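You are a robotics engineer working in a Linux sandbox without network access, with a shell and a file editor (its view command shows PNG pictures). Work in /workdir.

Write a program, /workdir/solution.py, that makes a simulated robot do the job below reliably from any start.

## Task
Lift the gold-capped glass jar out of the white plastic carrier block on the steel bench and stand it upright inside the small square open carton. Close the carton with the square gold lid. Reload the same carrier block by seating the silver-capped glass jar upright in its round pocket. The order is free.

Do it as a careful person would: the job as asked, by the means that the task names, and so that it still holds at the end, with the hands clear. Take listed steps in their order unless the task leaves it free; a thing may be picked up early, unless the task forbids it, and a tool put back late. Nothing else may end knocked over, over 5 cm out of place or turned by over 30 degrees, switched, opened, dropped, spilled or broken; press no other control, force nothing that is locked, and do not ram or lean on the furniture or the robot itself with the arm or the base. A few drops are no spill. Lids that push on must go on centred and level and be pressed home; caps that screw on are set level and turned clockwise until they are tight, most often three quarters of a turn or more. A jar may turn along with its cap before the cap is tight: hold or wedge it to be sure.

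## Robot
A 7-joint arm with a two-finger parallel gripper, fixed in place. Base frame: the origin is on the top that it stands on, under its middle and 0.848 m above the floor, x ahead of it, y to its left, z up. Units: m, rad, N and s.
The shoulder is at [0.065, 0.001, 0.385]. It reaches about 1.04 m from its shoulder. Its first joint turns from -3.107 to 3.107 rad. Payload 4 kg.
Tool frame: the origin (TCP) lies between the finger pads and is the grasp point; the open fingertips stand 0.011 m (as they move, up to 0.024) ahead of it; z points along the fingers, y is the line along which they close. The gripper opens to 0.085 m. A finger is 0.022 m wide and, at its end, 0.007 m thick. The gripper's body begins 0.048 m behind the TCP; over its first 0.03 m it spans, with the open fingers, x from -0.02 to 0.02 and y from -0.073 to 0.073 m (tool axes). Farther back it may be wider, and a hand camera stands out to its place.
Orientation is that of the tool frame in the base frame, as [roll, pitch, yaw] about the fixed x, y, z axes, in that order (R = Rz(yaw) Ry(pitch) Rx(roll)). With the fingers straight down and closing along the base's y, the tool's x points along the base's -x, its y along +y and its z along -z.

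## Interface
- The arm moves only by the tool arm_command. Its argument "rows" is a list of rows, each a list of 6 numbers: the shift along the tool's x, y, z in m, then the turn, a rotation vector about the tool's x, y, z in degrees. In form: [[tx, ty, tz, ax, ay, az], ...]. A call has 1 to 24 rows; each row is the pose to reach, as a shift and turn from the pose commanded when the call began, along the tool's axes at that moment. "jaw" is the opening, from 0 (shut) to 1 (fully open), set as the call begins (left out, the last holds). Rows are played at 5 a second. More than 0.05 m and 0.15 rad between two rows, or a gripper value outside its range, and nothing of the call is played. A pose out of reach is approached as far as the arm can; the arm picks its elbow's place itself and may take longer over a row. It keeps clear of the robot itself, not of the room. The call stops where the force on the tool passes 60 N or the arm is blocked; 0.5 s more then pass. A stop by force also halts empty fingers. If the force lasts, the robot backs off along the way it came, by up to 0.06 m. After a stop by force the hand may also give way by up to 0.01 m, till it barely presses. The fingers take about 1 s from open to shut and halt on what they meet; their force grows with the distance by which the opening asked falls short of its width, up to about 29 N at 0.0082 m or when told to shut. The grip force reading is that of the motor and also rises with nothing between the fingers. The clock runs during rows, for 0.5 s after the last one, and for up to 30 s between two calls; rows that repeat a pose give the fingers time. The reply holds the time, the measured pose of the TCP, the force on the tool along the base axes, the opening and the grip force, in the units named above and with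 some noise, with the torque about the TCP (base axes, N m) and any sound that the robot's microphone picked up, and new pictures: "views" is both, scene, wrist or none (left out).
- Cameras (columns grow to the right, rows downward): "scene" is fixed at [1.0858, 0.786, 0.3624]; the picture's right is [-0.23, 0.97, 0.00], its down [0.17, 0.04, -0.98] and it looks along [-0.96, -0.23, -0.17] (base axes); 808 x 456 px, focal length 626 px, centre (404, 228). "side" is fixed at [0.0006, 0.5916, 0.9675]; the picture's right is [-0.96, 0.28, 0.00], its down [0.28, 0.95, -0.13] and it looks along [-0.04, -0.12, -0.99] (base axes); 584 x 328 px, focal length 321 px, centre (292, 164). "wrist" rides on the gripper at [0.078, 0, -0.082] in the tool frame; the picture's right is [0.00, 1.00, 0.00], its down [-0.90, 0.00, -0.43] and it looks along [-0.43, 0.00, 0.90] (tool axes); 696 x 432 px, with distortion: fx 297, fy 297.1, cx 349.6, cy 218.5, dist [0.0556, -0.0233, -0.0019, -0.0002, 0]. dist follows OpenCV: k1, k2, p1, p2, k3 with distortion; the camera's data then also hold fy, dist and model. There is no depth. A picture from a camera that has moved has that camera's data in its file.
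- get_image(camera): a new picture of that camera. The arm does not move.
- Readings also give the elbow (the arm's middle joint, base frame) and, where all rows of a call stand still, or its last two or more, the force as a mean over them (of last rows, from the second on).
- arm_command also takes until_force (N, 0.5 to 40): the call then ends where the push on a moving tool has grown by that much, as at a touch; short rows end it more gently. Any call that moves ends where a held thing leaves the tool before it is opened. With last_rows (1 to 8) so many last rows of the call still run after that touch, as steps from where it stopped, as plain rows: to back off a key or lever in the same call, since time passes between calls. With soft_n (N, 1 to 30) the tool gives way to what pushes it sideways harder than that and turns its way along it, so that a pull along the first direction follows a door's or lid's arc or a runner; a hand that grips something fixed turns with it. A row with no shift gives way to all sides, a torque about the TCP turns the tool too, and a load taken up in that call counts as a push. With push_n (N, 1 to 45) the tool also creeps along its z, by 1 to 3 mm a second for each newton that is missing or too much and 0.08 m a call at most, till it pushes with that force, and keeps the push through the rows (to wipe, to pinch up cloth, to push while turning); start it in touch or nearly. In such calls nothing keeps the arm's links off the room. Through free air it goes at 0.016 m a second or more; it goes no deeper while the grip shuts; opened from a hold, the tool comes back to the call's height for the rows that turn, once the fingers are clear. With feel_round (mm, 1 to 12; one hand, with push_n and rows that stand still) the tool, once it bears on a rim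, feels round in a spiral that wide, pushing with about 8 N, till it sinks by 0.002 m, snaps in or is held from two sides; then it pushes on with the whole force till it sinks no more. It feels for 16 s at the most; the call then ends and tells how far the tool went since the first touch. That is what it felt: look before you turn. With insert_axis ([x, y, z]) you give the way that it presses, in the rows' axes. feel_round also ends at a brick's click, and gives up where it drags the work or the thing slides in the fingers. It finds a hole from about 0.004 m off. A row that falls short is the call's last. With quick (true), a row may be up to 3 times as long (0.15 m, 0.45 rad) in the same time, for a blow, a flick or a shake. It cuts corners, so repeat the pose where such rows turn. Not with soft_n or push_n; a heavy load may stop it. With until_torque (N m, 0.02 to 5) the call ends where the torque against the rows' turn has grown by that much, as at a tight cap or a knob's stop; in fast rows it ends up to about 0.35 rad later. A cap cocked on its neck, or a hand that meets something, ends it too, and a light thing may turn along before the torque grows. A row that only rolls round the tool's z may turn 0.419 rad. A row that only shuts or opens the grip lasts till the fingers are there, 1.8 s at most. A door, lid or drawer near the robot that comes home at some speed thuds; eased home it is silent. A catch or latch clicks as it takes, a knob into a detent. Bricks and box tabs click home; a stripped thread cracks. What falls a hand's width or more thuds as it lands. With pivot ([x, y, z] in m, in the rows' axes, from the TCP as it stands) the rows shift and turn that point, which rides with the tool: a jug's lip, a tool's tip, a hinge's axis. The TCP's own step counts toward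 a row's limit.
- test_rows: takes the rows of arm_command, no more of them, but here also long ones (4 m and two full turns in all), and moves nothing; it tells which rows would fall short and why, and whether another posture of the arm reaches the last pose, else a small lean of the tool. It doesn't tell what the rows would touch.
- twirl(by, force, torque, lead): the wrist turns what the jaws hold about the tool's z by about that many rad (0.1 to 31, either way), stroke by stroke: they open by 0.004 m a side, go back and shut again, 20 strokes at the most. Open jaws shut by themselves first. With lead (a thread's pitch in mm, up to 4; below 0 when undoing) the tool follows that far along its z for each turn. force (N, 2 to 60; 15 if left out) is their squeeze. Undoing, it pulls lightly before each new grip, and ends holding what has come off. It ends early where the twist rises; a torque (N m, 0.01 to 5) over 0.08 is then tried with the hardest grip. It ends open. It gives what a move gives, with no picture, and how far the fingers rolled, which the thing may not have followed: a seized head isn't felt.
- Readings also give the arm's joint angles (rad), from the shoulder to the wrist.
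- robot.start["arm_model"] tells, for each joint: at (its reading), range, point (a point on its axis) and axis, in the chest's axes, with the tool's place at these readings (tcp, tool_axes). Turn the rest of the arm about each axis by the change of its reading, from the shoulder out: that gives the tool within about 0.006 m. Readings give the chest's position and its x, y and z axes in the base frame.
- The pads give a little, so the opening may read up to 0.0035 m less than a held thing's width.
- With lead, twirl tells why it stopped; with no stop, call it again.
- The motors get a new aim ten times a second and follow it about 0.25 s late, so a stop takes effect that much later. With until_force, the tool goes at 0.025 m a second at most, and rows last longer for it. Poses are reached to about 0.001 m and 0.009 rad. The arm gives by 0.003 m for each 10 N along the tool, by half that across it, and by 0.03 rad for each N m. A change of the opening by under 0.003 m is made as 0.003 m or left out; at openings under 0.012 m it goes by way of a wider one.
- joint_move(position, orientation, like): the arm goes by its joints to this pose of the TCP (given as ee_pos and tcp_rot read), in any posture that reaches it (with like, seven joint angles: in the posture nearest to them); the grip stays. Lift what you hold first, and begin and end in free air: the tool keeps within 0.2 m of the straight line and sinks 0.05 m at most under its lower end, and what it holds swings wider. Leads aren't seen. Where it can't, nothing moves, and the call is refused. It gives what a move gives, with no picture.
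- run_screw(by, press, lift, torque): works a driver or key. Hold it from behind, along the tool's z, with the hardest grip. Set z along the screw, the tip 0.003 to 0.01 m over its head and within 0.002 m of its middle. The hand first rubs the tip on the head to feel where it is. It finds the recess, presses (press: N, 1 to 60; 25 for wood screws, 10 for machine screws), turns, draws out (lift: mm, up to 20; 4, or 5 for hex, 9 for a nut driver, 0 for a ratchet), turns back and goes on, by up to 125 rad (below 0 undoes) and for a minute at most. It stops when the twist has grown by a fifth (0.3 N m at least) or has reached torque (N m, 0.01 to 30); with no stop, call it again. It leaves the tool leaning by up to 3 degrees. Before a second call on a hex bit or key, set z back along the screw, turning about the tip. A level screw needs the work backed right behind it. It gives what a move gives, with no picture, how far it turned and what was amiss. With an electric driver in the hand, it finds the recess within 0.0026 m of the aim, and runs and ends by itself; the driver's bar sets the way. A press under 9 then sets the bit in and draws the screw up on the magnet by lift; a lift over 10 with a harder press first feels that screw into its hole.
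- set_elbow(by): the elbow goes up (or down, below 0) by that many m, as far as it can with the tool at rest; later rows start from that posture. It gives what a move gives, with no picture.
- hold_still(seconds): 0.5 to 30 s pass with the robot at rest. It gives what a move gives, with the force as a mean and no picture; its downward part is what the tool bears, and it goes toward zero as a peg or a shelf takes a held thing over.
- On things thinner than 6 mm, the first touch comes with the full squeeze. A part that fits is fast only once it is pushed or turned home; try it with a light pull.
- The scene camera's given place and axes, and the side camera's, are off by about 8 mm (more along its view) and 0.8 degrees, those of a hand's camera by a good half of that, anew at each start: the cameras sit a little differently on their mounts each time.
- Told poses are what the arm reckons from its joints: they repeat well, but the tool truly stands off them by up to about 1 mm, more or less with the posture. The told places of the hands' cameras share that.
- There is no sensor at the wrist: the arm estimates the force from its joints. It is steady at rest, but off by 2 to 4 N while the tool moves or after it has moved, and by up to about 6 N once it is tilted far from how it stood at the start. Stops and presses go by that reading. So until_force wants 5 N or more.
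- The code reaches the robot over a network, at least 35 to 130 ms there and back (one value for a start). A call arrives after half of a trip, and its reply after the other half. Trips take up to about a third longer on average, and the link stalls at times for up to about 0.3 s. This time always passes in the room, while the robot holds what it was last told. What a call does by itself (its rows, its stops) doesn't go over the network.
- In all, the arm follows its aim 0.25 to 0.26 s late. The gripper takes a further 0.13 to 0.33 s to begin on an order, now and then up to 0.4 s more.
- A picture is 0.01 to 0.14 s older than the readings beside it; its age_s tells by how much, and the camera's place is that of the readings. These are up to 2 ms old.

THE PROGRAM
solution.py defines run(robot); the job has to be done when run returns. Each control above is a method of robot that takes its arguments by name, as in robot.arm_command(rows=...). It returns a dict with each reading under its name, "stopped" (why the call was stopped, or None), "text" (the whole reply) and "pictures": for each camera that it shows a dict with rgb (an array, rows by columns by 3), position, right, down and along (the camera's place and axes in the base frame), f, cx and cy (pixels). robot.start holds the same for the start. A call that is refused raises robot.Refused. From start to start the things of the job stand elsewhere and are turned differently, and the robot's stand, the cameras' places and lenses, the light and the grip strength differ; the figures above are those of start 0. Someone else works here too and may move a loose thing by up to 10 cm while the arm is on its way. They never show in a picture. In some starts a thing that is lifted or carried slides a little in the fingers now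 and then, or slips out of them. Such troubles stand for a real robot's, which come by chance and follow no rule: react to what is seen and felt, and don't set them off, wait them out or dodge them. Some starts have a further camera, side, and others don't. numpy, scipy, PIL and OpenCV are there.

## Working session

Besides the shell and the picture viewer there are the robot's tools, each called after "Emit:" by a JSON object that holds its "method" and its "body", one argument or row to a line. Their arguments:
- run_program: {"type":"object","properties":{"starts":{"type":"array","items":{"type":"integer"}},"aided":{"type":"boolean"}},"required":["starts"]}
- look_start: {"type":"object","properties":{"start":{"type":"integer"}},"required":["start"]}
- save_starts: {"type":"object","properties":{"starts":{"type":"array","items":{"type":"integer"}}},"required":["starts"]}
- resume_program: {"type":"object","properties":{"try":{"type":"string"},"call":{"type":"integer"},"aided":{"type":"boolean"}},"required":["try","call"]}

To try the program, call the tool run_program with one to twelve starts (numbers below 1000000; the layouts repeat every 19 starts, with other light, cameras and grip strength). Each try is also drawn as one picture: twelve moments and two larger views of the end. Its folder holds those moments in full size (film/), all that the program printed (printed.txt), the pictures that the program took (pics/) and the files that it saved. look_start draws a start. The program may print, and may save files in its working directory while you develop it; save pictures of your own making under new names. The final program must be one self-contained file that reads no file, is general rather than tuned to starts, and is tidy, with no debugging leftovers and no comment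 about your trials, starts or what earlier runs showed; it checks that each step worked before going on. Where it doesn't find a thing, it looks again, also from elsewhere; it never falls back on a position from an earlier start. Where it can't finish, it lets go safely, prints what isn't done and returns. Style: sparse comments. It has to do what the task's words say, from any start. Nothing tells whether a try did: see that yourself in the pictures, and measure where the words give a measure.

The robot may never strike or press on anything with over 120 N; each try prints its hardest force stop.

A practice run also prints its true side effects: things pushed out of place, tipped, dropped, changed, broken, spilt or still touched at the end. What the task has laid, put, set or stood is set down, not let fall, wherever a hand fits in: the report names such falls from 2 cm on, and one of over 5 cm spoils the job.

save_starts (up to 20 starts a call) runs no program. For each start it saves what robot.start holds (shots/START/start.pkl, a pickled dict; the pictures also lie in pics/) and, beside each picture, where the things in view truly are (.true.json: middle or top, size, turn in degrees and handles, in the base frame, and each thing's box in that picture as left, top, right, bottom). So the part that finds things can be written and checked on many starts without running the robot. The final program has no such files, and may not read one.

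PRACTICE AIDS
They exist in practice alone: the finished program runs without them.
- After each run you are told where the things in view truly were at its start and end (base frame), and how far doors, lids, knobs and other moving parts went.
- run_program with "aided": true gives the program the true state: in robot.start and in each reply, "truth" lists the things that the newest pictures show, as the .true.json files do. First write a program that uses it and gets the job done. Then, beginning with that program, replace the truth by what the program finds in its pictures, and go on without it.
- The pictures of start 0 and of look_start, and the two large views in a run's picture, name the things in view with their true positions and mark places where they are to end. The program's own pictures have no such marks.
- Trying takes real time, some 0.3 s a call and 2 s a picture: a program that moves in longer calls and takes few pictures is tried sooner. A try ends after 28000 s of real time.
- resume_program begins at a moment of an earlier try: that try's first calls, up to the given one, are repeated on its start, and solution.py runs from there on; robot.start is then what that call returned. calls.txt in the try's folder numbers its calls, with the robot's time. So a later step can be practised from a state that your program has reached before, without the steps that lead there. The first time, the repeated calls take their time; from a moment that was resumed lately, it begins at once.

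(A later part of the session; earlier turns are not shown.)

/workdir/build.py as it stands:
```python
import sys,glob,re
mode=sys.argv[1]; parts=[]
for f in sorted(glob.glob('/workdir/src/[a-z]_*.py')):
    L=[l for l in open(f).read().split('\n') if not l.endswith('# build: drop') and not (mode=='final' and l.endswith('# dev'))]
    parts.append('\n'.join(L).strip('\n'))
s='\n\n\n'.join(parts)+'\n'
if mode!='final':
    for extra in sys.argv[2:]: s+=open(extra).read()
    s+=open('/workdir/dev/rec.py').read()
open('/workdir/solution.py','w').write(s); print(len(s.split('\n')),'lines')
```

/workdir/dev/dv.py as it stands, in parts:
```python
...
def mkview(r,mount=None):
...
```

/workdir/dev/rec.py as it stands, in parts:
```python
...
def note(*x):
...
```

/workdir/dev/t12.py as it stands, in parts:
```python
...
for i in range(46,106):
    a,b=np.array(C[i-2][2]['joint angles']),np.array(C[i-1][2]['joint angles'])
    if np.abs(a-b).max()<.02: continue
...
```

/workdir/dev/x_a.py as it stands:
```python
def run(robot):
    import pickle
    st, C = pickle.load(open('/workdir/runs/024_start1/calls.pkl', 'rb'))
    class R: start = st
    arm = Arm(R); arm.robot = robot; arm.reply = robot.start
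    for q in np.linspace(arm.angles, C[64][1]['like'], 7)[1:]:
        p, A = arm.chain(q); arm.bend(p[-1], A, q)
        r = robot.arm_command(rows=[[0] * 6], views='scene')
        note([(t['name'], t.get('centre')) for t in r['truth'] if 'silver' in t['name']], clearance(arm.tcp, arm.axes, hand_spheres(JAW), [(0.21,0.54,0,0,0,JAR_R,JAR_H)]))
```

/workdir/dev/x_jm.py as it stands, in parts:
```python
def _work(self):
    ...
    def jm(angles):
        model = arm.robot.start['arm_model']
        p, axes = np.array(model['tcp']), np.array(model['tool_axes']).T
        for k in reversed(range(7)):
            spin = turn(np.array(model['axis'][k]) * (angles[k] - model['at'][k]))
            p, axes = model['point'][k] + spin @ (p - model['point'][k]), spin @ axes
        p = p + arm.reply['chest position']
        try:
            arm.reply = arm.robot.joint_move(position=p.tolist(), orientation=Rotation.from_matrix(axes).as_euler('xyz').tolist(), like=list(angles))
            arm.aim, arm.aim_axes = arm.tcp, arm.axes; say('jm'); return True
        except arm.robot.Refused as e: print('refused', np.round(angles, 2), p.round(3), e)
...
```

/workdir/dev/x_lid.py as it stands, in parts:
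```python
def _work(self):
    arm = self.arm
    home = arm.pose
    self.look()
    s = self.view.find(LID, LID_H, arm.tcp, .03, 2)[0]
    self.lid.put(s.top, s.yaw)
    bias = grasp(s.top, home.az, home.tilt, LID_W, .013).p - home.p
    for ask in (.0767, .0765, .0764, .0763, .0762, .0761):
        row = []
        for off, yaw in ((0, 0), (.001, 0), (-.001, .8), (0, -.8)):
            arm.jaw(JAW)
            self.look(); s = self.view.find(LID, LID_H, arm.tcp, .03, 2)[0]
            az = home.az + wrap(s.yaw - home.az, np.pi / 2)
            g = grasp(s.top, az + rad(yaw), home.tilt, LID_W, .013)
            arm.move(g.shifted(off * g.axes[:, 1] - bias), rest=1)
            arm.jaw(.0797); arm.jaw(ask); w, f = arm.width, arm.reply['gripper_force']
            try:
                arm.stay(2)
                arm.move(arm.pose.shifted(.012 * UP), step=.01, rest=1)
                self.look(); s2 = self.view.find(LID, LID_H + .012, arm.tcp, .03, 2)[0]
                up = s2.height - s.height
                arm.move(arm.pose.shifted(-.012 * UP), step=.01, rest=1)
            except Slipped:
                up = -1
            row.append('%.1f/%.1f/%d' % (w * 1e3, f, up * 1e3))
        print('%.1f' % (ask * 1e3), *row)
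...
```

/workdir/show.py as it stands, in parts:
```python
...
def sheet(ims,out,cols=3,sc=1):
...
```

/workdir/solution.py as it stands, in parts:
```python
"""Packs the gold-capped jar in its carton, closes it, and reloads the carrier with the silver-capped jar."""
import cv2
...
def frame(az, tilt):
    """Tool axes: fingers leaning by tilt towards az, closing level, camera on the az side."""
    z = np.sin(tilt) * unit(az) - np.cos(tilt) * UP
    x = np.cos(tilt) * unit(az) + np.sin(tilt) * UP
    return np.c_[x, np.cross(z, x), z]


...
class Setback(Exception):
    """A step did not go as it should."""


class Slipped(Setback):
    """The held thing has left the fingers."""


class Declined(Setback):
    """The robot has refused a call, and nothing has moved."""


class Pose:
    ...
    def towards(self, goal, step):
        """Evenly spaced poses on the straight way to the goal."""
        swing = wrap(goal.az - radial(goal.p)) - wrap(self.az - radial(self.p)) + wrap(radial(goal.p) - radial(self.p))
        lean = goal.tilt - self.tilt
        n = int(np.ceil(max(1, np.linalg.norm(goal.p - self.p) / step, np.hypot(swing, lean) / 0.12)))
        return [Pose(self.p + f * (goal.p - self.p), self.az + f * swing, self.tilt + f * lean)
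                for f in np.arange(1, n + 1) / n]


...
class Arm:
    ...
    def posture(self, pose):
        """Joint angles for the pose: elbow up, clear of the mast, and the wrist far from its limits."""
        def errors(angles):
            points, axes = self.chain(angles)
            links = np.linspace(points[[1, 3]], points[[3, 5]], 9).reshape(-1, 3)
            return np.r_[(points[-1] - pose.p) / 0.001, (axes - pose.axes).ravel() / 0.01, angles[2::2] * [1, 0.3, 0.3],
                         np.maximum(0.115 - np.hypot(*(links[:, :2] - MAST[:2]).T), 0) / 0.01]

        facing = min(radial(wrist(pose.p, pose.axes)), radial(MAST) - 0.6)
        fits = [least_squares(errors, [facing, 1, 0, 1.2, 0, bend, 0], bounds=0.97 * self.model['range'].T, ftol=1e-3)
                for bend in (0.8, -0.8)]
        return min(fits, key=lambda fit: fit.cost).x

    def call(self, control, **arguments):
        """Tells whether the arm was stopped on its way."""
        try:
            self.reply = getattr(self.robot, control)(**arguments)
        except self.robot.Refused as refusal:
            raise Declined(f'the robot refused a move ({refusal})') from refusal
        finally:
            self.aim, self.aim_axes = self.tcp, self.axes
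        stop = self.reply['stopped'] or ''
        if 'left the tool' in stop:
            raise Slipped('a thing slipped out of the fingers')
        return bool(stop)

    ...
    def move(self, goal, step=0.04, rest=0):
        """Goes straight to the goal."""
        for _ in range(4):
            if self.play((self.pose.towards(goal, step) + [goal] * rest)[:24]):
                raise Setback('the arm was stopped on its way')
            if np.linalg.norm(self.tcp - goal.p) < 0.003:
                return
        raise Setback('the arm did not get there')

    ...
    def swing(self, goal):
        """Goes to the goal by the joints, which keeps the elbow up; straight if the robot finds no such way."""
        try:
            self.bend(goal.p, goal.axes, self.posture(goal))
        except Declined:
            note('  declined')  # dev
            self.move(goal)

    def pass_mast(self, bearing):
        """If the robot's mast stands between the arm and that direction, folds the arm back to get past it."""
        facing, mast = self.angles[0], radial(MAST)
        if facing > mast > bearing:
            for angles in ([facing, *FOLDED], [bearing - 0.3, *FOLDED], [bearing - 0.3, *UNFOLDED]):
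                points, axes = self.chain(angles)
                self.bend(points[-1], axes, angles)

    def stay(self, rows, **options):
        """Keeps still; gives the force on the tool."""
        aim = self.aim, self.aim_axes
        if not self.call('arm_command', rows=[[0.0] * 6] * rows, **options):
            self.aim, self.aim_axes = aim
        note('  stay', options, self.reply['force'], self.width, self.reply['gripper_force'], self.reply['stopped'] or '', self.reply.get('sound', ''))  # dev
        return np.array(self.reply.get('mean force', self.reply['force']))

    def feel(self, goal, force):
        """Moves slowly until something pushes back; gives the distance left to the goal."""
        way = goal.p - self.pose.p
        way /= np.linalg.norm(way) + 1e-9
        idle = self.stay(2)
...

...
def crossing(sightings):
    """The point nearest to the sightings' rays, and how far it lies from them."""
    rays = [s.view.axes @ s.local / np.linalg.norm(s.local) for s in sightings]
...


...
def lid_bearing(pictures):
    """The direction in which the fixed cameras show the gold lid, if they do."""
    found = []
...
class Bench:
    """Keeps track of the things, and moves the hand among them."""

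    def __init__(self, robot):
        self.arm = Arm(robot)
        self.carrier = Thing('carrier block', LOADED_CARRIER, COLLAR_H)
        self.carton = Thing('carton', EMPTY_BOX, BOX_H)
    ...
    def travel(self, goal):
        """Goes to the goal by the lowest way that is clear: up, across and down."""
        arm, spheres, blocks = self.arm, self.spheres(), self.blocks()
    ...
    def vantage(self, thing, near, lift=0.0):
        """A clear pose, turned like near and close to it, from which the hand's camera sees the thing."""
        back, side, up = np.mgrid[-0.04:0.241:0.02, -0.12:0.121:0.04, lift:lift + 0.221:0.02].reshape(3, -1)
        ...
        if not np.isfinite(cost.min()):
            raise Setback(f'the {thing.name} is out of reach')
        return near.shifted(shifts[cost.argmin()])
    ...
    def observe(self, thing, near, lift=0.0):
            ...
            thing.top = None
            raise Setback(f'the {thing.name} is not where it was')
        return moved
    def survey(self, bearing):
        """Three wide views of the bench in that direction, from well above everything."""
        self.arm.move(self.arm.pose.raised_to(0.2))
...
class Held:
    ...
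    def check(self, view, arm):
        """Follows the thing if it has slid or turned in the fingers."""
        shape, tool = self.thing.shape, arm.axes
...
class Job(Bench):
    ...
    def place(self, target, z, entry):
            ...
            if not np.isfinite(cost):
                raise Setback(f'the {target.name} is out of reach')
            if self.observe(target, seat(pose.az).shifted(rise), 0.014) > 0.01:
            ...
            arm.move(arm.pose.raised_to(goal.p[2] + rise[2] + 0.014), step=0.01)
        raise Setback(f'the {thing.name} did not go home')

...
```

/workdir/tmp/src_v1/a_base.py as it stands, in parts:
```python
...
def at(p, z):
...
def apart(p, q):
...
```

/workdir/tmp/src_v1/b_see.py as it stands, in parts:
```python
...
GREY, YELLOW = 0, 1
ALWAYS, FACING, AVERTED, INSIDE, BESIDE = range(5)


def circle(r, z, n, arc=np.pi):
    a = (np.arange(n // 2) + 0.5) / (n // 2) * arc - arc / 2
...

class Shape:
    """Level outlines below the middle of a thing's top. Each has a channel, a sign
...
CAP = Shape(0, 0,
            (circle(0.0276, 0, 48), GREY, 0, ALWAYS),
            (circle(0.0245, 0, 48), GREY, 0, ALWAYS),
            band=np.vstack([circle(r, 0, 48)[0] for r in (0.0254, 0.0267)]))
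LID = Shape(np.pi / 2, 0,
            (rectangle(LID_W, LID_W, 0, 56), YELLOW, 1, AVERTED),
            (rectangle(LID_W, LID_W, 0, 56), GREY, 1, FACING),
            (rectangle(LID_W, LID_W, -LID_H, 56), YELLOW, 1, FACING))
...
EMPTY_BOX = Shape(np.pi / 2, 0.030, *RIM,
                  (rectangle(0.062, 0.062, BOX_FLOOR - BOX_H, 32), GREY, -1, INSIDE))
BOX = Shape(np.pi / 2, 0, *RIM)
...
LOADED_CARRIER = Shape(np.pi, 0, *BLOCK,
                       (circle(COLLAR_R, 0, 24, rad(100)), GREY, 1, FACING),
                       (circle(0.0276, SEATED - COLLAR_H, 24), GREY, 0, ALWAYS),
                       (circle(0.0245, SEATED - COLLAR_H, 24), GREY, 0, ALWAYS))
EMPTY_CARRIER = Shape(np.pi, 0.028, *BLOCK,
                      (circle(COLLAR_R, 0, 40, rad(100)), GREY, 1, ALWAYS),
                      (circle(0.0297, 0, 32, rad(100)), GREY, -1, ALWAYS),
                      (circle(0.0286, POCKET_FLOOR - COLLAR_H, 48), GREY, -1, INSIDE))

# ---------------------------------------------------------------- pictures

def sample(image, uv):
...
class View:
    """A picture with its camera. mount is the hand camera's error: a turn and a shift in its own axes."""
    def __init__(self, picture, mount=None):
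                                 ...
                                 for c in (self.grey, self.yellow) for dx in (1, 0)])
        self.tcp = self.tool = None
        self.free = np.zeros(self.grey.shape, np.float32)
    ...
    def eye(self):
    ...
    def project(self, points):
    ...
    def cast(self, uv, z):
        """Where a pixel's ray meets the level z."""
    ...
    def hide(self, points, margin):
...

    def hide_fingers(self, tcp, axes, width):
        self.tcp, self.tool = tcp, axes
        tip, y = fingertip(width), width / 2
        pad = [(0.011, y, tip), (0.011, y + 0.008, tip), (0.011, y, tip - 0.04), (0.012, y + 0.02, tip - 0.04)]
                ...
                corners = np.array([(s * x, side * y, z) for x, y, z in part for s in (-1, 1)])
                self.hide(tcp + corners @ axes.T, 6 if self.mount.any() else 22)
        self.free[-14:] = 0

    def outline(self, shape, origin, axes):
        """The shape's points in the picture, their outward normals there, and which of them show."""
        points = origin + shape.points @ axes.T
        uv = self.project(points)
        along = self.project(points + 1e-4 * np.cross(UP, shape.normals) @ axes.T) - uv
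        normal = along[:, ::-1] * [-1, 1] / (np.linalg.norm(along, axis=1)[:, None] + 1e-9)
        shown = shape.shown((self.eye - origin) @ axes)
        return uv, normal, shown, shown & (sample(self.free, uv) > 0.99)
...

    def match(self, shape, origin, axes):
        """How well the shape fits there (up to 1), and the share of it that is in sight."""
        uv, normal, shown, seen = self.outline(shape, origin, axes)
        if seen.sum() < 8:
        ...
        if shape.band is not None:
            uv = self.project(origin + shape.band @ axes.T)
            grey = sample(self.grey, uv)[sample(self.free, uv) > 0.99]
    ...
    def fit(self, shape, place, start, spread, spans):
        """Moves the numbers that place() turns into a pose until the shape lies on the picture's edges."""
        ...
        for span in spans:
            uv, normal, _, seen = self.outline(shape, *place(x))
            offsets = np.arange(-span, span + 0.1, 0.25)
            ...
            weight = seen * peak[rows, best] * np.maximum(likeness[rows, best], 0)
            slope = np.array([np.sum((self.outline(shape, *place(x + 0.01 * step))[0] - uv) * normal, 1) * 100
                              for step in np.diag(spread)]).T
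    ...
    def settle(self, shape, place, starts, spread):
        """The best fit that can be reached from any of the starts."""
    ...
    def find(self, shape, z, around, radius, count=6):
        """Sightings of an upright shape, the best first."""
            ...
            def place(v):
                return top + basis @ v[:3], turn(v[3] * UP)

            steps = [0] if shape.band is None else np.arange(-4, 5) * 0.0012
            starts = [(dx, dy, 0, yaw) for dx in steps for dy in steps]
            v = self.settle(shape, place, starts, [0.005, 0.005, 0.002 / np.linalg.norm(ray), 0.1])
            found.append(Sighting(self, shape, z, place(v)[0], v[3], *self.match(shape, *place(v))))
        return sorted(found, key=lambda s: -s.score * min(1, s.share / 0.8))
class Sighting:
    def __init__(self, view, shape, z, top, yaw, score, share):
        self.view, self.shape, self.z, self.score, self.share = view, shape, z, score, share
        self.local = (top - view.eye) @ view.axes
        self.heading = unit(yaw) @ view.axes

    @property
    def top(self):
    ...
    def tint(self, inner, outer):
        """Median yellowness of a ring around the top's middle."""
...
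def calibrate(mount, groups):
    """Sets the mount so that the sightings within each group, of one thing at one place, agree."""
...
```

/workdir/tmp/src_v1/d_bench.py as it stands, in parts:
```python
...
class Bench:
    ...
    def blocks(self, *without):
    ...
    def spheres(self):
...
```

```bash
cd /workdir && cat > dev/t14.py <<'E'
import sys,glob; sys.path.insert(0,'/workdir/dev')
from dv import *
def novelties(before, after, around):
    line = np.arange(-100, 101) * 0.004
    grid = around + np.dstack([*np.meshgrid(line, line, indexing='ij'), np.zeros((201, 201))])
    total, weight = 0, 0.5
    for old, new in zip(before, after):
        was, now = (np.minimum(np.linalg.norm(v.slopes, axis=2), 6) for v in (old, new))
        free = sample(new.free, new.project(grid)) * sample(old.free, old.project(grid))
        fresh = sample(now, new.project(grid)) - sample(ndimage.maximum_filter(was, 5), old.project(grid))
        total, weight = total + free * np.maximum(fresh - 0.5, 0), weight + free
    change = ndimage.gaussian_filter(total / weight, 3.5)
    peaks = (change == ndimage.maximum_filter(change, 21)) & (change > 0.1)
    return sorted(zip(change[peaks].round(2), grid[peaks][:, :2].round(3).tolist()), reverse=True), change
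S=pickle.load(open('/workdir/tmp/fallen.pkl','rb')); ims=[]
for k,s in enumerate(S):
    c=np.array(s['cap' if 'jar' in s['name'] else 'body']['centre'])
    P,ch=novelties([mkview(r,s['mount']) for r in s['first']],[mkview(r,s['mount']) for r in s['wide']],at(c,.025))
    print(k,s['name'][:6],s['body']['tilt'],c[2],[(float(a),int(1e3*apart(p,c))) for a,p in P[:6]]); ims.append(cv2.cvtColor(np.uint8(np.clip(ch*200,0,255)),8))
sheet(ims,'/workdir/tmp/s.png',8,.8)
E
python3 dev/t14.py
```

```text
0 gold-c 13 0.104 [(0.10999999940395355, 29)]
1 silver 0 0.038 [(0.8399999737739563, 28), (0.11999999731779099, 201)]
2 carton 0 0.008 [(2.4600000381469727, 113), (2.440000057220459, 102), (1.4299999475479126, 45), (0.8899999856948853, 308), (0.11999999731779099, 284)]
3 gold-c 35 0.108 [(0.47999998927116394, 31)]
4 silver 0 0.038 [(0.9300000071525574, 22), (0.4699999988079071, 192)]
5 carton 0 0.008 [(0.9300000071525574, 248), (0.4699999988079071, 318)]
6 gold-c 23 0.108 [(0.23999999463558197, 12)]
7 silver 0 0.038 [(0.7900000214576721, 29), (0.23999999463558197, 225)]
8 gold-c 34 0.108 [(0.5899999737739563, 8)]
9 carton 0 0.062 [(1.940000057220459, 372), (0.8299999833106995, 68), (0.7599999904632568, 50), (0.5799999833106995, 285), (0.30000001192092896, 65)]
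10 silver 88 0.028 [(1.7699999809265137, 12), (0.5, 268), (0.1899999976158142, 221)]
11 carton 38 0.04 [(1.7400000095367432, 192), (1.340000033378601, 40), (1.1399999856948853, 51), (0.5199999809265137, 307)]
12 gold-c 0 0.042 [(0.4399999976158142, 20), (0.3499999940395355, 35), (0.33000001311302185, 137)]
13 silver 87 0.028 [(2.680000066757202, 4), (0.46000000834465027, 177), (0.36000001430511475, 177), (0.33000001311302185, 235)]
14 carton 0 0.062 [(2.700000047683716, 200), (1.0800000429153442, 53), (0.5600000023841858, 43), (0.3499999940395355, 36), (0.3400000035762787, 136)]
15 gold-c 0 0.1 []
16 gold-c 42 0.07 [(0.699999988079071, 136), (0.20999999344348907, 8)]
17 silver 0 0.038 [(1.4900000095367432, 20), (0.7200000286102295, 186), (0.23000000417232513, 209)]
18 carton 0 0.008 [(2.319999933242798, 291), (1.5099999904632568, 136), (0.6399999856948853, 272), (0.12999999523162842, 356), (0.11999999731779099, 358)]
19 gold-c 35 0.109 [(1.0499999523162842, 28)]
20 silver 88 0.028 [(2.819999933242798, 0), (1.059999942779541, 204)]
21 carton 38 0.04 [(2.869999885559082, 353), (1.940000057220459, 39), (1.6799999475479126, 52), (1.059999942779541, 360)]
22 gold-c 40 0.07 [(0.5099999904632568, 52), (0.5099999904632568, 392), (0.4399999976158142, 8)]
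```

```bash
cd /workdir
cat > src/a_base.py <<'E'
"""Packs the gold-capped jar in its carton, closes it, and reloads the carrier with the silver-capped jar."""
import cv2
import numpy as np
from scipy import fft, ndimage
from scipy.optimize import least_squares
from scipy.spatial.transform import Rotation

rad = np.radians
UP = np.array([0.0, 0.0, 1.0])
SHOULDER = np.array([0.06, 0.0, 0.385])
UPPER_ARM, FOREARM, HAND, JAW = 0.4208, 0.3144, 0.3095, 0.085
# The robot's own mast and base plate, as blocks for clearance().
MAST = (-0.053, 0.19, 0, 0, 0, 0.035, 2.0)
PLATE = (0.02, 0.05, 0, 0.12, 0.18, 0, 0.1)
# Joints 2 to 7 with the hand above the shoulder, and with it well above the bench.
FOLDED, UNFOLDED = (-1.0, 0, 1.7, 0, 1.9, 0), (0.1, 0, 1.6, 0, 1.0, 0)

JAR_R, JAR_H, CAP_H = 0.028, 0.049, 0.021
BOX_W, BOX_H, BOX_FLOOR = 0.068, 0.054, 0.003
LID_W, LID_H, LID_SEATED = 0.077, 0.016, 0.058
COLLAR_R, COLLAR_H, POCKET_FLOOR, JAR_SEATED = 0.0405, 0.089, 0.062, 0.111
BASE_L, BASE_W, BASE_H = 0.147, 0.111, 0.038

# ---------------------------------------------------------------- geometry


def unit(az):
    return np.stack([np.cos(az), np.sin(az), np.zeros(np.shape(az))], -1)


def wrap(a, period):
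    return (a + period / 2) % period - period / 2


def turn(vec):
    return cv2.Rodrigues(np.array(vec, float))[0]


def radial(p):
    p = np.asarray(p)
    return np.arctan2(p[..., 1] - SHOULDER[1], p[..., 0] - SHOULDER[0])


def at(p, z):
    return np.array([p[0], p[1], z])


def apart(p, q):
    return np.linalg.norm(p[..., :2] - q[..., :2], axis=-1)


def excess(value, limit):
    return np.maximum(value - limit, 0)


def frame(az, tilt):
    """Tool axes: fingers leaning by tilt towards az, closing level, camera on the az side."""
    z = np.sin(tilt) * unit(az) - np.cos(tilt) * UP
    x = np.cos(tilt) * unit(az) + np.sin(tilt) * UP
    return np.c_[x, np.cross(z, x), z]


def fingertip(width):
    return np.interp(width, [0, 0.03, 0.056, 0.077, 0.085], [0.0242, 0.0236, 0.0199, 0.014, 0.0109])


def circle(r, z, n, arc=np.pi):
    a = (np.arange(n // 2) + 0.5) / (n // 2) * arc - arc / 2
    normal = unit(np.r_[a, a + np.pi])
    return normal * r + z * UP, normal


def rectangle(length, width, z, n, part=0.85):
    points, normals = [], []
    for k in range(4):
        out, side = (length, width) if k % 2 == 0 else (width, length)
        for t in np.linspace(-part, part, n // 4):
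            points.append(unit(k * np.pi / 2) * out / 2 + unit((k + 1) * np.pi / 2) * t * side / 2 + z * UP)
            normals.append(unit(k * np.pi / 2))
    return np.array(points), np.array(normals)


class Pose:
    """A place with its axes, or an array of them."""

    def __init__(self, p, axes=np.eye(3)):
        self.p, self.axes = np.asarray(p, float), np.asarray(axes, float)

    def __matmul__(self, other):
        return Pose(self.p + (self.axes @ other.p[..., None])[..., 0], self.axes @ other.axes)

    def __getitem__(self, index):
        p, axes = np.broadcast_arrays(self.p[..., None], self.axes)
        return Pose(p[..., 0][index], axes[index])

    @property
    def ahead(self):
        return np.cross(UP, self.axes[..., 1])

    @property
    def lean(self):
        return np.arccos(np.clip(self.axes[..., 2, 2], -1, 1))

    def inverse(self):
        return Pose(-self.p @ self.axes, self.axes.T)

    def points(self, local):
        return self.p[..., None, :] + local @ self.axes.swapaxes(-1, -2)

    def shifted(self, shift):
        return Pose(self.p + shift, self.axes)

    def raised(self, by):
        return self.shifted(np.multiply.outer(by, UP))

    def towards(self, goal, step):
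        """Evenly spaced poses on the straight way to the goal."""
        spin = Rotation.from_matrix(goal.axes @ self.axes.T).as_rotvec()
        n = int(np.ceil(max(step, np.linalg.norm(goal.p - self.p), np.linalg.norm(spin) / 3) / step))
        return [Pose(self.p + f * (goal.p - self.p), turn(f * spin) @ self.axes) for f in np.arange(1, n + 1) / n]


def standing(top, yaw=0.0):
    return Pose(top, turn(yaw * UP))


def stack(poses):
    return Pose([q.p for q in poses], [q.axes for q in poses])


def distance(points, blocks):
    """Signed distance from upright blocks (x, y, yaw, half length, half width, rounding, height)."""
    gap = np.ones(points.shape[:-1])
    for x, y, yaw, length, width, rounding, height in blocks:
        q = np.abs((points - [x, y, 0]) @ turn(yaw * UP))[..., :2] - [length, width]
        side = np.linalg.norm(excess(q, 0), axis=-1) + np.minimum(q.max(-1), 0) - rounding
        above = points[..., 2] - height
        gap = np.minimum(gap, np.hypot(excess(side, 0), excess(above, 0)) + np.minimum(np.maximum(side, above), 0))
    return gap


def clearance(pose, spheres, blocks):
    return (distance(pose.points(spheres[:, :3]), blocks) - spheres[:, 3]).min(-1)


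def lowest(pose, spheres):
    return (pose.points(spheres[:, :3])[..., 2] - spheres[:, 3]).min(-1)


def outside(points, corners):
    """How far points lie outside the area that the corners span, seen from above."""
    ways = circle(1, 0, 36)[1].T
    return (points @ ways - (np.array(corners) @ ways).max(0)).max(-1)
E
python3 - <<'E'
s=open('/workdir/tmp/src_v1/b_see.py').read()
a=s.index('def circle'); b=s.index('class Shape')
s=s[:a]+s[b:]
s=s.replace("SEATED - COLLAR_H","JAR_SEATED - COLLAR_H")
s=s.replace("ALWAYS, FACING, AVERTED, INSIDE, BESIDE = range(5)\n","ALWAYS, FACING, AVERTED, INSIDE, BESIDE = range(5)\nCREASE, CONTOUR, PLAIN = range(3)\n")
s=s.replace("self.tcp = self.tool = None","self.hand = None")
s=s.replace('''    def hide_fingers(self, tcp, axes, width):
        self.tcp, self.tool = tcp, axes
''','''    def hide_fingers(self, hand, width):
        self.hand = hand
''').replace("self.hide(tcp + corners @ axes.T, 6","self.hide(hand.points(corners), 6")
s=s.replace('''    def outline(self, shape, origin, axes):''','''    def outline(self, shape, pose):''').replace("points = origin + shape.points @ axes.T\n","points = pose.points(shape.points)\n").replace("np.cross(UP, shape.normals) @ axes.T) - uv","np.cross(UP, shape.normals) @ pose.axes.T) - uv").replace("shape.shown((self.eye - origin) @ axes)","shape.shown((self.eye - pose.p) @ pose.axes)")
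s=s.replace("def match(self, shape, origin, axes)","def match(self, shape, pose)").replace("self.outline(shape, origin, axes)","self.outline(shape, pose)").replace("self.project(origin + shape.band @ axes.T)","self.project(pose.points(shape.band))")
s=s.replace("*place(x)","place(x)").replace("*place(x + 0.01","place(x + 0.01")
s=s.replace("return top + basis @ v[:3], turn(v[3] * UP)","return standing(top + basis @ v[:3], v[3])")
s=s.replace("steps = [0] if shape.band is None else np.arange(-4, 5) * 0.0012","steps = np.arange(-2, 3) * 0.0018 if shape.band is None else np.arange(-4, 5) * 0.0012")
s=s.replace("Sighting(self, shape, z, place(v)[0], v[3], *self.match(shape, *place(v)))","Sighting(self, shape, z, place(v))")
s=s.replace('''    def __init__(self, view, shape, z, top, yaw, score, share):
        self.view, self.shape, self.z, self.score, self.share = view, shape, z, score, share
        self.local = (top - view.eye) @ view.axes
        self.heading = unit(yaw) @ view.axes
''','''    """An upright shape as one view shows it; it follows later corrections of the camera's mount."""

    def __init__(self, view, shape, z, pose):
        self.view, self.shape, self.z = view, shape, z
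        self.score, self.share = view.match(shape, pose)
        self.local = (pose.p - view.eye) @ view.axes
        self.heading = pose.axes[:, 0] @ view.axes
''')
s=s.replace('''    def outline(self, shape, pose):''','''    def grain(self, channel, blur):
        """The direction of the edges around each pixel, as a doubled angle's cosine and sine."""
        g = self.slopes[..., 2 * channel:2 * channel + 2] @ [1, 1j]
        field = g * g / (np.abs(g) ** 2 + 2)
        return cv2.GaussianBlur(np.float32(np.dstack([field.real, field.imag])), (0, 0), blur)

    def outline(self, shape, pose):''')
s+='''

# ---------------------------------------------------------------- things in any pose

class Solid:
    """Short lines on a convex body, in groups of (points, directions, one face, other face, kind).
    A crease shows with either face, a contour with just one; plain lines run over even parts of the top."""

    def __init__(self, channel, hull, *groups):
        self.channel, self.hull = channel, hull
        *parts, kind = map(np.vstack, zip(*[np.broadcast_arrays(*g[:4], [g[4]]) for g in groups]))
        self.parts, self.kind = np.float32(parts), kind[:, 0]
        self.middle = (parts[0].max(0) + parts[0].min(0)) / 2

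    def lines(self, view, poses, plain):
        """Where the lines lie in the picture, their directions there, and how much of each shows."""
        pick = (self.kind == PLAIN) == plain
        points, directions, one, other = self.parts[:, pick]
        ray = np.float32((view.eye - poses.p)[:, None] @ poses.axes) - points
        one, other = np.sum(ray * one, 2) > 0, np.sum(ray * other, 2) > 0
        uv = view.project(poses.points(points))
        along = (view.project(poses.points(points + 0.001 * directions)) - uv) @ [1, 1j] + 1e-9
        shown = (one ^ other) | (one & (self.kind[pick] != CONTOUR))
        return uv, along / np.abs(along), shown * sample(view.free, uv) * np.abs(along)

    def match(self, views, poses, blur=0.7):
        """How well each of the poses fits the views, up to 1."""
        total, weight = np.zeros(len(poses.p)), np.full(len(poses.p), 5.0)
        for view in views:
            grain = view.grain(self.channel, blur)
            for part in (slice(k, k + 500) for k in range(0, len(total), 500)):
                uv, along, shown = self.lines(view, poses[part], False)
                total[part] -= np.sum(shown * np.real(sample(grain, uv) @ [1, -1j] * along ** 2), 1)
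                weight[part] += shown.sum(1)
        return total / weight

    def roughness(self, views, pose):
        total = weight = 2.0
        for view in views:
            uv, along, shown = self.lines(view, pose[None], True)
            slope = np.abs(np.real(sample(view.slopes, uv)[..., :2] @ [1, -1j] * along))
            total, weight = total + np.sum(shown * np.minimum(slope, 6)), weight + shown.sum()
        return total / weight

    def anneal(self, views, middles, turns, steps, blocks):
        """Shakes the best poses by ever smaller steps; none may sink into the bench or the blocks."""
        rng = np.random.default_rng(0)
        for step in steps:
            poses = Pose(middles, turns.as_matrix()) @ Pose(-self.middle)
            sunk = excess(-0.002, poses.p[:, 2] + (poses.axes[:, 2] @ self.hull.T).min(1))
            merit = self.match(views, poses, 0.5 + 500 * step) - 20 * (sunk + excess(0.005, distance(middles, blocks)))
            best = np.argsort(-merit)[:int(4 + 1.2e7 * step ** 2)]
            pick = np.resize(best, 1200)
            shake = step * rng.normal(size=(len(pick), 6)) * (np.arange(len(pick)) >= len(best))[:, None]
            middles, turns = middles[pick] + 0.5 * shake[:, :3], Rotation.from_rotvec(30 * shake[:, 3:]) * turns[pick]
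        return merit[best[0]], poses[best[0]]

    def locate(self, views, middles, blocks):
        """Score and pose of the best fit from these places, with the plainer end as its top."""
        steps = 0.004 * 0.75 ** np.arange(10)
        score, pose = self.anneal(views, middles, Rotation.random(len(middles), random_state=0), steps, blocks)
        middles = pose.points(self.middle + np.outer(np.linspace(-0.02, 0.02, 200), UP))
        flipped = self.anneal(views, middles, Rotation.from_matrix([pose.axes * [1, -1, -1]] * 200), steps[2:], blocks)
        note('  locate', [(round(s, 2), round(self.roughness(views, q), 1), q.p.round(3).tolist(), round(np.degrees(q.lean))) for s, q in ((score, pose), flipped)])  # dev
        return max((score, pose), flipped, key=lambda fit: fit[0] - 0.1 * self.roughness(views, fit[1]))


def jar_solid(n=24):
    """The glass hardly shows, so the lines are those of the cap."""
    rim, out = circle(JAR_R, 0, n)
    along = np.cross(UP, out)
    half = np.tan(np.pi / n) * along
    return Solid(GREY, np.vstack([rim, rim - JAR_H * UP]),
                 (0.0276 * out, along, out, UP, CREASE), (0.0245 * out, along, UP, UP, CREASE),
                 (rim - 0.004 * UP, along, out, out, CREASE),
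                 (rim - CAP_H * UP, along, out, -UP, CREASE), (0.025 * out - CAP_H * UP, along, -UP, -UP, CREASE),
                 *[(rim - z * UP, UP, out + half, out - half, CONTOUR) for z in (0.004, 0.0105, 0.017)],
                 (0.0276 * out - 0.002 * UP, along, out, out, PLAIN), (0.018 * out, along, UP, UP, PLAIN))


def lid_solid():
    rim, out = rectangle(LID_W, LID_W, 0, 28)
    along = np.cross(UP, out)
    corners, edge = (out + along)[::7] * LID_W / 2, rectangle(LID_W, LID_W, 0, 20, 1)[0]
    return Solid(YELLOW, np.vstack([edge, edge - LID_H * UP]),
                 (rim, along, out, UP, CONTOUR), (rim - LID_H * UP, along, out, -UP, CONTOUR),
                 *[(corners - z * UP, UP, out[::7], along[::7], CONTOUR) for z in (0.005, 0.011)],
                 *[(rim * k, out, UP, UP, PLAIN) for k in (0.84, 0.92)])
'''
open('/workdir/src/b_see.py','w').write(s)
E
cat > src/c_arm.py <<'E'
from b_see import *  # build: drop

# ---------------------------------------------------------------- the arm


class Setback(Exception):
    """A step did not go as it should."""


class Slipped(Setback):
    """The held thing has left the fingers."""


class Declined(Setback):
    """The robot has refused a call, and nothing has moved."""


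def wrist(hand):
    return hand.p - HAND * hand.axes[..., 2]


def strain(hand):
    """Grows as the wrist comes too far from the shoulder or too near, or bends too much; infinite out of reach."""
    way = wrist(hand) - SHOULDER
    d = np.linalg.norm(way, axis=-1)
    inner = np.arccos(np.clip((d ** 2 + FOREARM ** 2 - UPPER_ARM ** 2) / (2 * d * FOREARM), -1, 1))
    pitch = (np.arcsin(way[..., 2] / d) - inner)[..., None]
    forearm = np.cos(pitch) * unit(radial(wrist(hand))) + np.sin(pitch) * UP
    bend = np.arccos(np.clip(np.sum(forearm * hand.axes[..., 2], -1), -1, 1))
    return np.where((d > 0.729) | (d < 0.26) | (bend > 1.95), np.inf,
                    40 * excess(d, 0.7) + 10 * excess(0.34, d) + 3 * excess(bend, 1.7))


def hand_spheres(width):
    tip, y = fingertip(width), width / 2
    finger = [(0.007, y + 0.0035, tip - 0.004, 0.004), (-0.007, y + 0.0035, tip - 0.004, 0.004),
              (0, y + 0.005, tip - 0.016, 0.011), (0, y + 0.009, tip - 0.032, 0.014),
              (0, max(y + 0.01, 0.03), -0.045, 0.024), (0, 0.048, -0.07, 0.025)]
    body = [(0, 0, -0.085, 0.04), (0, 0, -0.12, 0.043), (0, 0, -0.16, 0.047), (0, 0, -0.2, 0.048),
            (0, 0, -0.25, 0.05), (0, 0, -0.31, 0.055), (0.078, 0, -0.095, 0.032), (0.055, 0, -0.17, 0.045)]
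    return np.array([(x, side * y, z, r) for x, y, z, r in finger for side in (-1, 1)] + body)


class Arm:
    """pose is where the hand is meant to be, aim what the robot's rows count from, and hand what it reads."""

    def __init__(self, robot):
        self.robot, self.reply = robot, robot.start
        self.model = {name: np.array(value) for name, value in robot.start['arm_model'].items()}
        self.mount = np.zeros(6)
        self.pose = self.aim = self.hand

    @property
    def hand(self):
        return Pose(self.reply['ee_pos'], Rotation.from_euler('xyz', self.reply['tcp_rot']).as_matrix())

    @property
    def angles(self):
        return np.array(self.reply['joint angles'])

    @property
    def width(self):
        return self.reply['width']

    def chain(self, angles):
        """The places of the joints and the hand's pose at these angles."""
        model = self.model
        points, axes = np.vstack([model['point'], model['tcp']]), model['tool_axes'].T
        for k in reversed(range(len(angles))):
            spin = turn(model['axis'][k] * (angles[k] - model['at'][k]))
            points[k + 1:] = points[k] + (points[k + 1:] - points[k]) @ spin.T
            axes = spin @ axes
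        points += self.reply['chest position']
        return points[:-1], Pose(points[-1], axes)

    def posture(self, goal):
        """Joint angles for the pose: elbow up, clear of the mast, and the wrist far from its limits."""
        def errors(angles):
            joints, hand = self.chain(angles)
            links = np.linspace(joints[[1, 3]], joints[[3, 5]], 9).reshape(-1, 3)
            return np.r_[(hand.p - goal.p) / 0.001, (hand.axes - goal.axes).ravel() / 0.01,
                         angles[2::2] * [1, 0.3, 0.3], 0.2 * (angles - self.angles)[4:],
                         excess(0.115, apart(links, np.array(MAST))) / 0.01]

        facing = min(radial(wrist(goal)), radial(MAST) - 0.6)
        fits = [least_squares(errors, [facing, 1, 0, 1.2, 0, bend, 0], bounds=0.97 * self.model['range'].T, ftol=1e-3)
                for bend in (0.8, -0.8)]
        return min(fits, key=lambda fit: fit.cost).x

    def call(self, control, **arguments):
        """Tells whether the arm was stopped on its way."""
        try:
            self.reply = getattr(self.robot, control)(**arguments)
        except self.robot.Refused as refusal:
            raise Declined(f'the robot refused a move ({refusal})') from refusal
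        self.pose = self.aim = self.hand
        stop = self.reply['stopped'] or ''
        if stop: note('  STOP', stop[:110], self.hand.p, self.reply['force'], self.reply.get('sound', ''))  # dev
        if 'left the tool' in stop:
            raise Slipped('it slipped out of the fingers')
        return bool(stop)

    def play(self, poses, **options):
        steps = self.aim.inverse() @ stack(poses)
        rows = np.c_[steps.p, Rotation.from_matrix(steps.axes).as_rotvec(degrees=True)].tolist()
        stopped, goal, hand = self.call('arm_command', rows=rows, **options), poses[-1], self.hand
        note('  play', goal.p, (hand.p - goal.p) * 1e3, self.reply['force'], self.width, self.reply['gripper_force'], self.reply.get('sound', ''))  # dev
        if not stopped and np.linalg.norm(goal.p - hand.p) < 0.003:
            spin = Rotation.from_matrix(goal.axes @ hand.axes.T).as_rotvec()
            self.pose, self.aim = goal, Pose((hand.p + goal.p) / 2, turn(spin / 2) @ hand.axes)
        return stopped

    def move(self, goal, step=0.02, rest=0):
        """Goes straight to the goal."""
        for _ in range(4):
            if self.play((self.pose.towards(goal, step) + [goal] * rest)[:24]):
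                raise Setback('the arm was stopped on its way')
            if np.linalg.norm(self.hand.p - goal.p) < 0.003 and np.abs(self.hand.axes - goal.axes).max() < 0.03:
                return
        raise Setback('the arm did not get there')

    def rise(self, z):
        """Goes straight up to that height, or as far as the arm reaches."""
        lifts = np.arange(z - self.pose.p[2], 0.005, -0.01)
        lifts = lifts[strain(self.pose.raised(lifts)) < 1]
        if len(lifts):
            self.move(self.pose.raised(lifts[0]), 0.03)

    def route(self, angles):
        """Joint angles on the way to these; every fifth is a stop, since longer joint moves stray from the line."""
        stops = int(np.abs(angles - self.angles).max() / 0.33) + 1
        return np.linspace(self.angles, angles, 5 * stops + 1)

    def follow(self, route, hands):
        """Goes by the joints, which keeps the elbow up; straight where the robot finds no such way."""
        for k in range(5, len(route), 5):
            hand = hands[k]
            try:
                if self.call('joint_move', position=hand.p.tolist(), like=route[k].tolist(),
                             orientation=Rotation.from_matrix(hand.axes).as_euler('xyz').tolist()):
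                    raise Setback('the arm was stopped on its way')
            except Declined:
                note('  declined')  # dev
                self.move(hand)
        note('  follow', len(route) // 5, self.hand.p, np.round(self.angles, 2), np.abs(self.angles - route[-1]).max().round(2), self.reply['time_s'])  # dev

    def swing(self, angles):
        route = self.route(angles)
        self.follow(route, [self.chain(q)[1] for q in route])

    def pass_mast(self, bearing):
        """If the robot's mast stands between the arm and that direction, folds the arm back to get past it."""
        facing = self.angles[0]
        if facing > radial(MAST) > bearing:
            for angles in ([facing, *FOLDED], [bearing - 0.3, *FOLDED], [bearing - 0.3, *UNFOLDED]):
                self.swing(np.array(angles))

    def stay(self, rows, **options):
        """Keeps still; gives the force on the tool."""
        before = self.pose, self.aim
        if not self.call('arm_command', rows=[[0.0] * 6] * rows, **options):
            self.pose, self.aim = before
        return np.array(self.reply.get('mean force', self.reply['force']))

    def feel(self, goal, force):
        """Moves slowly until something pushes back; gives the distance left to the goal."""
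        way = goal.p - self.pose.p
        way /= np.linalg.norm(way) + 1e-9
        idle = self.stay(2)
        for _ in range(5):
            poses = self.pose.towards(goal, 0.004)[:24]
            stopped = self.play(poses, until_force=force)
            if not stopped:
                self.pose = self.aim = poses[-1]
            left = (goal.p - self.hand.p) @ way
            if left < 0.001 or (not stopped and len(poses) < 24):
                break
            if stopped and (idle - self.stay(2)) @ way > 0.4 * force:
                break
        return max(left, 0)

    def wiggle(self):
        """Presses down lightly and feels round until what is held sinks in."""
        self.call('arm_command', rows=[[0.0] * 6] * 3, push_n=9, feel_round=3,
                  insert_axis=(-UP @ self.aim.axes).tolist())
        note('  wiggle', self.reply['text'][-300:].replace('\n', '; '), self.hand.p)  # dev

    def jaw(self, width):
        self.stay(1, jaw=float(min(width / JAW, 1)))
        note('  jaw', width, self.width, self.reply['gripper_force'])  # dev

    def look(self):
        self.stay(2, views='wrist')
        view = View(self.reply['pictures']['wrist'], self.mount)
        view.hide_fingers(self.hand, self.width)
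        return view
E
```

```text
(no output)
```

```bash
cd /workdir && python3 - <<'E'
s=open('src/b_see.py').read()
s=s.replace("- 20 * (sunk + excess","- 40 * (sunk + excess")
s=s.replace('''    def grain(self, channel, blur):''','''    def busy(self, points):
        """The share of the points that lie on edges; near 0 on the bare bench."""
        uv = self.project(points)
        free = sample(self.free, uv) > 0.99
        return np.sum(free & (np.linalg.norm(sample(self.slopes, uv)[..., :2], axis=-1) > 3), -1) / (free.sum(-1) + 1)

    def grain(self, channel, blur):''')
s=s.replace('''        self.middle = (parts[0].max(0) + parts[0].min(0)) / 2
''','''        self.middle = (parts[0].max(0) + parts[0].min(0)) / 2
        self.width, self.height = np.ptp(hull, axis=0)[1:]
''')
s=s.replace('''    along = np.cross(UP, out)
    half = np.tan(np.pi / n) * along
    return Solid(GREY, np.vstack([rim, rim - JAR_H * UP]),''','''    along = np.cross(UP, out)
    half, edge = np.tan(np.pi / n) * along, JAR_R * unit(np.arange(16) * np.pi / 8)
    return Solid(GREY, np.vstack([edge, edge - JAR_H * UP]),''')
open('src/b_see.py','w').write(s)
E
cat > src/d_bench.py <<'E'
from c_arm import *  # build: drop

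# ---------------------------------------------------------------- what stands where


class Thing:
    """pose is that of the middle of its top; while it is not found, that is where to look first.
    home is where it was first seen, seat the thing that it sits in or on."""

    def __init__(self, name, shape, z, solid=None):
        self.name, self.shape, self.solid = name, shape, solid
        self.pose, self.home, self.seat = Pose(z * UP), None, None
        self.found = self.checked = False
        self.sightings, self.tries, self.searches = [], 0, 0
        self.turns = stack([standing(0 * UP, a) for a in np.arange(0, 6.28, shape.period or rad(10))])

    @property
    def top(self):
        return self.pose.p

    @property
    def z(self):
        return self.pose.p[2]

    @property
    def yaw(self):
        return np.arctan2(self.pose.axes[1, 0], self.pose.axes[0, 0])

    @property
    def upright(self):
        return self.pose.lean < 0.01


def in_a_row(sighting):
    """Whether a box has a twin right beside it, as the cells of a tray have."""
    twins = sighting.view.find(BOX, sighting.z, sighting.top, 0.075, 5)
    offsets = [np.sort(np.abs((s.top - sighting.top) @ turn(sighting.yaw * UP))) for s in twins if s.score > 0.5]
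    return any(across < 0.006 and along > 0.05 for _, across, along in offsets)


def credible(sighting, share):
    shape, reach = sighting.shape, np.linalg.norm(sighting.local)
    return (sighting.score > {CAP: 0.62, LID: 0.8}.get(shape, 0.62) and sighting.share > share
            and abs(sighting.height - sighting.z) < 0.005 + 0.1 * reach ** 2
            and (shape is not LID or sighting.tint(0.005, 0.03) > sighting.tint(0.07, 0.09) + 15)
            and (shape not in (BOX, EMPTY_BOX) or not in_a_row(sighting)))


def crossing(sightings):
    """The point nearest to the sightings' rays, and how far it lies from them."""
    rays = [s.view.axes @ s.local / np.linalg.norm(s.local) for s in sightings]
    across = [np.eye(3) - np.outer(r, r) for r in rays]
    point = np.linalg.lstsq(np.vstack(across), np.concatenate([a @ s.view.eye for a, s in zip(across, sightings)]),
                            rcond=None)[0]
    return point, max(np.linalg.norm(a @ (point - s.view.eye)) for a, s in zip(across, sightings))


def ring(inner, outer):
    return np.vstack([circle(r, 0, 60)[0] for r in np.linspace(inner, outer, 11)])


def rank(views, shape, z):
    """Groups of sightings in several wide views that may be one lone thing of that shape, the likeliest first."""
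    found = [v.find(shape, z, v.cast((v.picture['cx'], 0.8 * v.picture['cy']), z), 0.42, 16 if shape is CAP else 8)
             for v in views]
    found = [[s for s in f if s.score > 0.5 and s.share > 0.5 and apart(s.top, SHOULDER) < 1.05] for f in found]
    around, ranked = ring(shape.size + 0.008, shape.size + 0.028), []
    for seed in sum(found, []):
        group = [max(near, key=lambda s: s.score) for f in found
                 if (near := [s for s in f if apart(s.top, seed.top) < 0.015])]
        if any(set(group) & set(other) for _, other in ranked):
            continue
        point, miss = crossing(group) if len(group) > 1 else (at(seed.top, z + 0.02), 0)
        merit = np.mean([s.score - 0.6 * s.view.busy(at(s.top, 0.6 * z) + around) for s in group])
        ranked.append((merit - 8 * abs(point[2] - z) - 20 * miss, group))
    ranked.sort(key=lambda r: -r[0])
    note('rank', z, [(round(m, 2), len(g), g[-1].top[:2].round(3).tolist()) for m, g in ranked[:3]])  # dev
    return [group for merit, group in ranked[:3] if merit > max(0.4, ranked[0][0] - 0.15)]


def novelties(before, after, around):
    """Places where the later views show edges that the earlier ones did not, the nearest first."""
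    line = np.linspace(-0.4, 0.4, 201)
    grid = at(around, 0.03) + np.stack(np.meshgrid(line, line, [0], indexing='ij'), -1)[:, :, 0]
    total, weight = 0, 0.5
    for old, new in zip(before, after):
        was, now = (np.minimum(np.linalg.norm(v.slopes, axis=2), 6) for v in (old, new))
        free = sample(new.free, new.project(grid)) * sample(old.free, old.project(grid))
        fresh = sample(now, new.project(grid)) - sample(ndimage.maximum_filter(was, 5), old.project(grid))
        total, weight = total + free * excess(fresh, 0.5), weight + free
    change = ndimage.gaussian_filter(total / weight, 6)
    peaks = grid[(change == ndimage.maximum_filter(change, 21)) & (change > 0.08)]
    return sorted(peaks, key=lambda p: apart(p, around))


def lid_bearing(pictures):
    """The direction in which the fixed cameras show the gold lid, if they do."""
    found = []
    for picture in pictures.values():
        view = View(picture)
        mask = (view.yellow > np.median(view.yellow) + 20).astype(np.uint8)
        _, _, stats, middles = cv2.connectedComponentsWithStats(mask)
        for k in np.argsort(-stats[:, 4])[1:10]:
            spot = view.cast(middles[k], LID_H / 2)
            if stats[k, 4] > 60 and 0.25 < apart(spot, SHOULDER) < 1.1:
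                found += [s for s in view.find(LID, LID_H, spot, 0.06, 2) if s.score > 0.6 and s.share > 0.8]
    return radial(max(found, key=lambda s: s.score).top) if found else None


class Bench:
    """Keeps track of the things, and moves the hand among them."""

    def __init__(self, robot):
        self.arm = Arm(robot)
        self.carrier = Thing('carrier block', LOADED_CARRIER, COLLAR_H)
        self.carton = Thing('carton', EMPTY_BOX, BOX_H)
        self.lid = Thing('lid', LID, LID_H, lid_solid())
        self.gold = Thing('gold-capped jar', CAP, JAR_SEATED, jar_solid())
        self.silver = Thing('silver-capped jar', CAP, JAR_H, jar_solid())
        self.things = (self.lid, self.carton, self.carrier, self.gold, self.silver)
        self.gold.seat, self.gold.checked = self.carrier, True
        self.groups, self.first, self.wide, self.view, self.held = [], [], [], None, None
        self.rng = np.random.default_rng(0)
        self.bearing = lid_bearing(robot.start['pictures'])
        if self.bearing is None:
            self.bearing = radial(self.arm.hand.p)

    def put(self, thing, pose, seat=None, found=True):
        thing.pose, thing.seat, thing.found, thing.checked, thing.sightings = pose, seat, found, False, []
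        seats = (self.gold.seat, self.silver.seat)
        self.carton.shape = BOX if self.carton in seats else EMPTY_BOX
        self.carrier.shape = LOADED_CARRIER if self.carrier in seats else EMPTY_CARRIER

    def lose(self, thing, why):
        self.put(thing, thing.pose, found=False)
        return Setback(f'the {thing.name} {why}')

    def seated(self, thing, target):
        z = JAR_SEATED if target is self.carrier else LID_SEATED if thing is self.lid else JAR_H + BOX_FLOOR
        return standing(at(target.top, z), target.yaw)

    def homes(self):
        return [t.home for t in self.things if t.home is not None]

    def blocks(self, *without):
        out = [MAST, PLATE]
        for t in self.things:
            if not t.found or t in without or (self.held and t is self.held.thing):
                continue
            x, y, z = t.top
            if not t.upright:
                hull = t.pose.points(t.solid.hull)
                out.append((*hull.mean(0)[:2], 0, 0, 0, apart(hull, hull.mean(0)).max(), hull[:, 2].max()))
            elif t is self.carrier:
                out += [(x, y, t.yaw, BASE_L / 2, BASE_W / 2, 0, BASE_H + 0.003), (x, y, 0, 0, 0, COLLAR_R, z)]
            elif t.shape is CAP:
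                out.append((x, y, 0, 0, 0, JAR_R, z))
            else:
                half = (LID_W if t is self.lid else BOX_W) / 2
                out.append((x, y, t.yaw, half, half, 0, z))
        return out

    def spheres(self):
        hand = hand_spheres(self.arm.width)
        return np.vstack([hand, self.held.spheres()]) if self.held else hand

    def effort(self, hands, width, *without):
        """How awkward these poses are: reach, room for the hand, and a wrist that strays from the things' area."""
        spheres = hand_spheres(width)
        gap = clearance(hands, spheres, self.blocks(*without))
        swing = np.arccos(np.clip(np.sum(hands.ahead * unit(radial(hands.p)), -1), -1, 1))
        tilt = np.pi - hands.lean
        cost = (np.maximum(strain(hands), strain(hands.raised(0.05))) + 0.5 * swing ** 2 + 0.3 * tilt
                + 100 * excess(0.02, gap) + 60 * excess(outside(wrist(hands), [SHOULDER] + self.homes()), 0.15))
        return np.where((gap < 0.002) | (lowest(hands, spheres) < 0.001) | (tilt > rad(71)), np.inf, cost)

    def travel(self, goal):
        """Goes to the goal by the lowest way that is clear: up, across and down."""
        arm, spheres, blocks = self.arm, self.spheres(), self.blocks()
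        here = arm.pose
        near = apart(here.p, goal.p) < 0.14 and np.abs(here.axes - goal.axes).max() < 0.2
        if near:
            way, ends = stack([here] + here.towards(goal, 0.005)), stack([here, goal])
            margin = min(0.012, clearance(ends, spheres, blocks).min() - 0.002)
            floor = min(0.04, lowest(ends, spheres).min() - 0.002)
        else:
            route = arm.route(arm.posture(goal))
            way, margin, floor = stack([arm.chain(q)[1] for q in route[:-1]] + [goal]), 0.025, 0.065
        lifts = np.mgrid[0:0.2:0.01, 0:0.2:0.01].reshape(2, -1).T
        ways = way.raised(np.linspace(*lifts.T, len(way.p)).T)
        faults = (excess(margin, clearance(ways, spheres, blocks)) + excess(floor, lowest(ways, spheres))
                  + 0.001 * np.isinf(strain(ways)))
        k = np.argmin(lifts.sum(1) + 100 * faults.sum(1))
        note('travel', near, lifts[k], round(faults[k].sum(), 3))  # dev
        if lifts[k, 0]:
            arm.move(here.raised(lifts[k, 0]))
        if not near:
            arm.follow(route, ways[k])
        elif lifts[k, 1]:
            arm.move(ways[k][-1])
        arm.move(goal, 0.012, rest=1)

    def look(self):
        self.view = self.arm.look()
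        if self.held:
            self.held.check(self.view)
        return self.view

    def vantage(self, thing, near, lift):
        """A clear pose, turned like near and close to it, from which the hand's camera sees the thing."""
        back, side, up = np.mgrid[-0.04:0.241:0.02, -0.12:0.121:0.04, lift:lift + 0.221:0.02].reshape(3, -1)
        shifts = np.outer(-back, near.ahead) + np.outer(side, near.axes[:, 1]) + np.outer(up, UP)
        hands = near.shifted(shifts)
        points = thing.pose.points(np.vstack([thing.shape.points[::3], circle(0.75 * thing.shape.size + 0.012, 0, 12)[0]]))
        as_now = self.view.hand.points((points - hands.p[:, None]) @ near.axes)
        hidden = 1 - sample(self.view.free, self.view.project(as_now)).mean(1)
        spheres = self.spheres()
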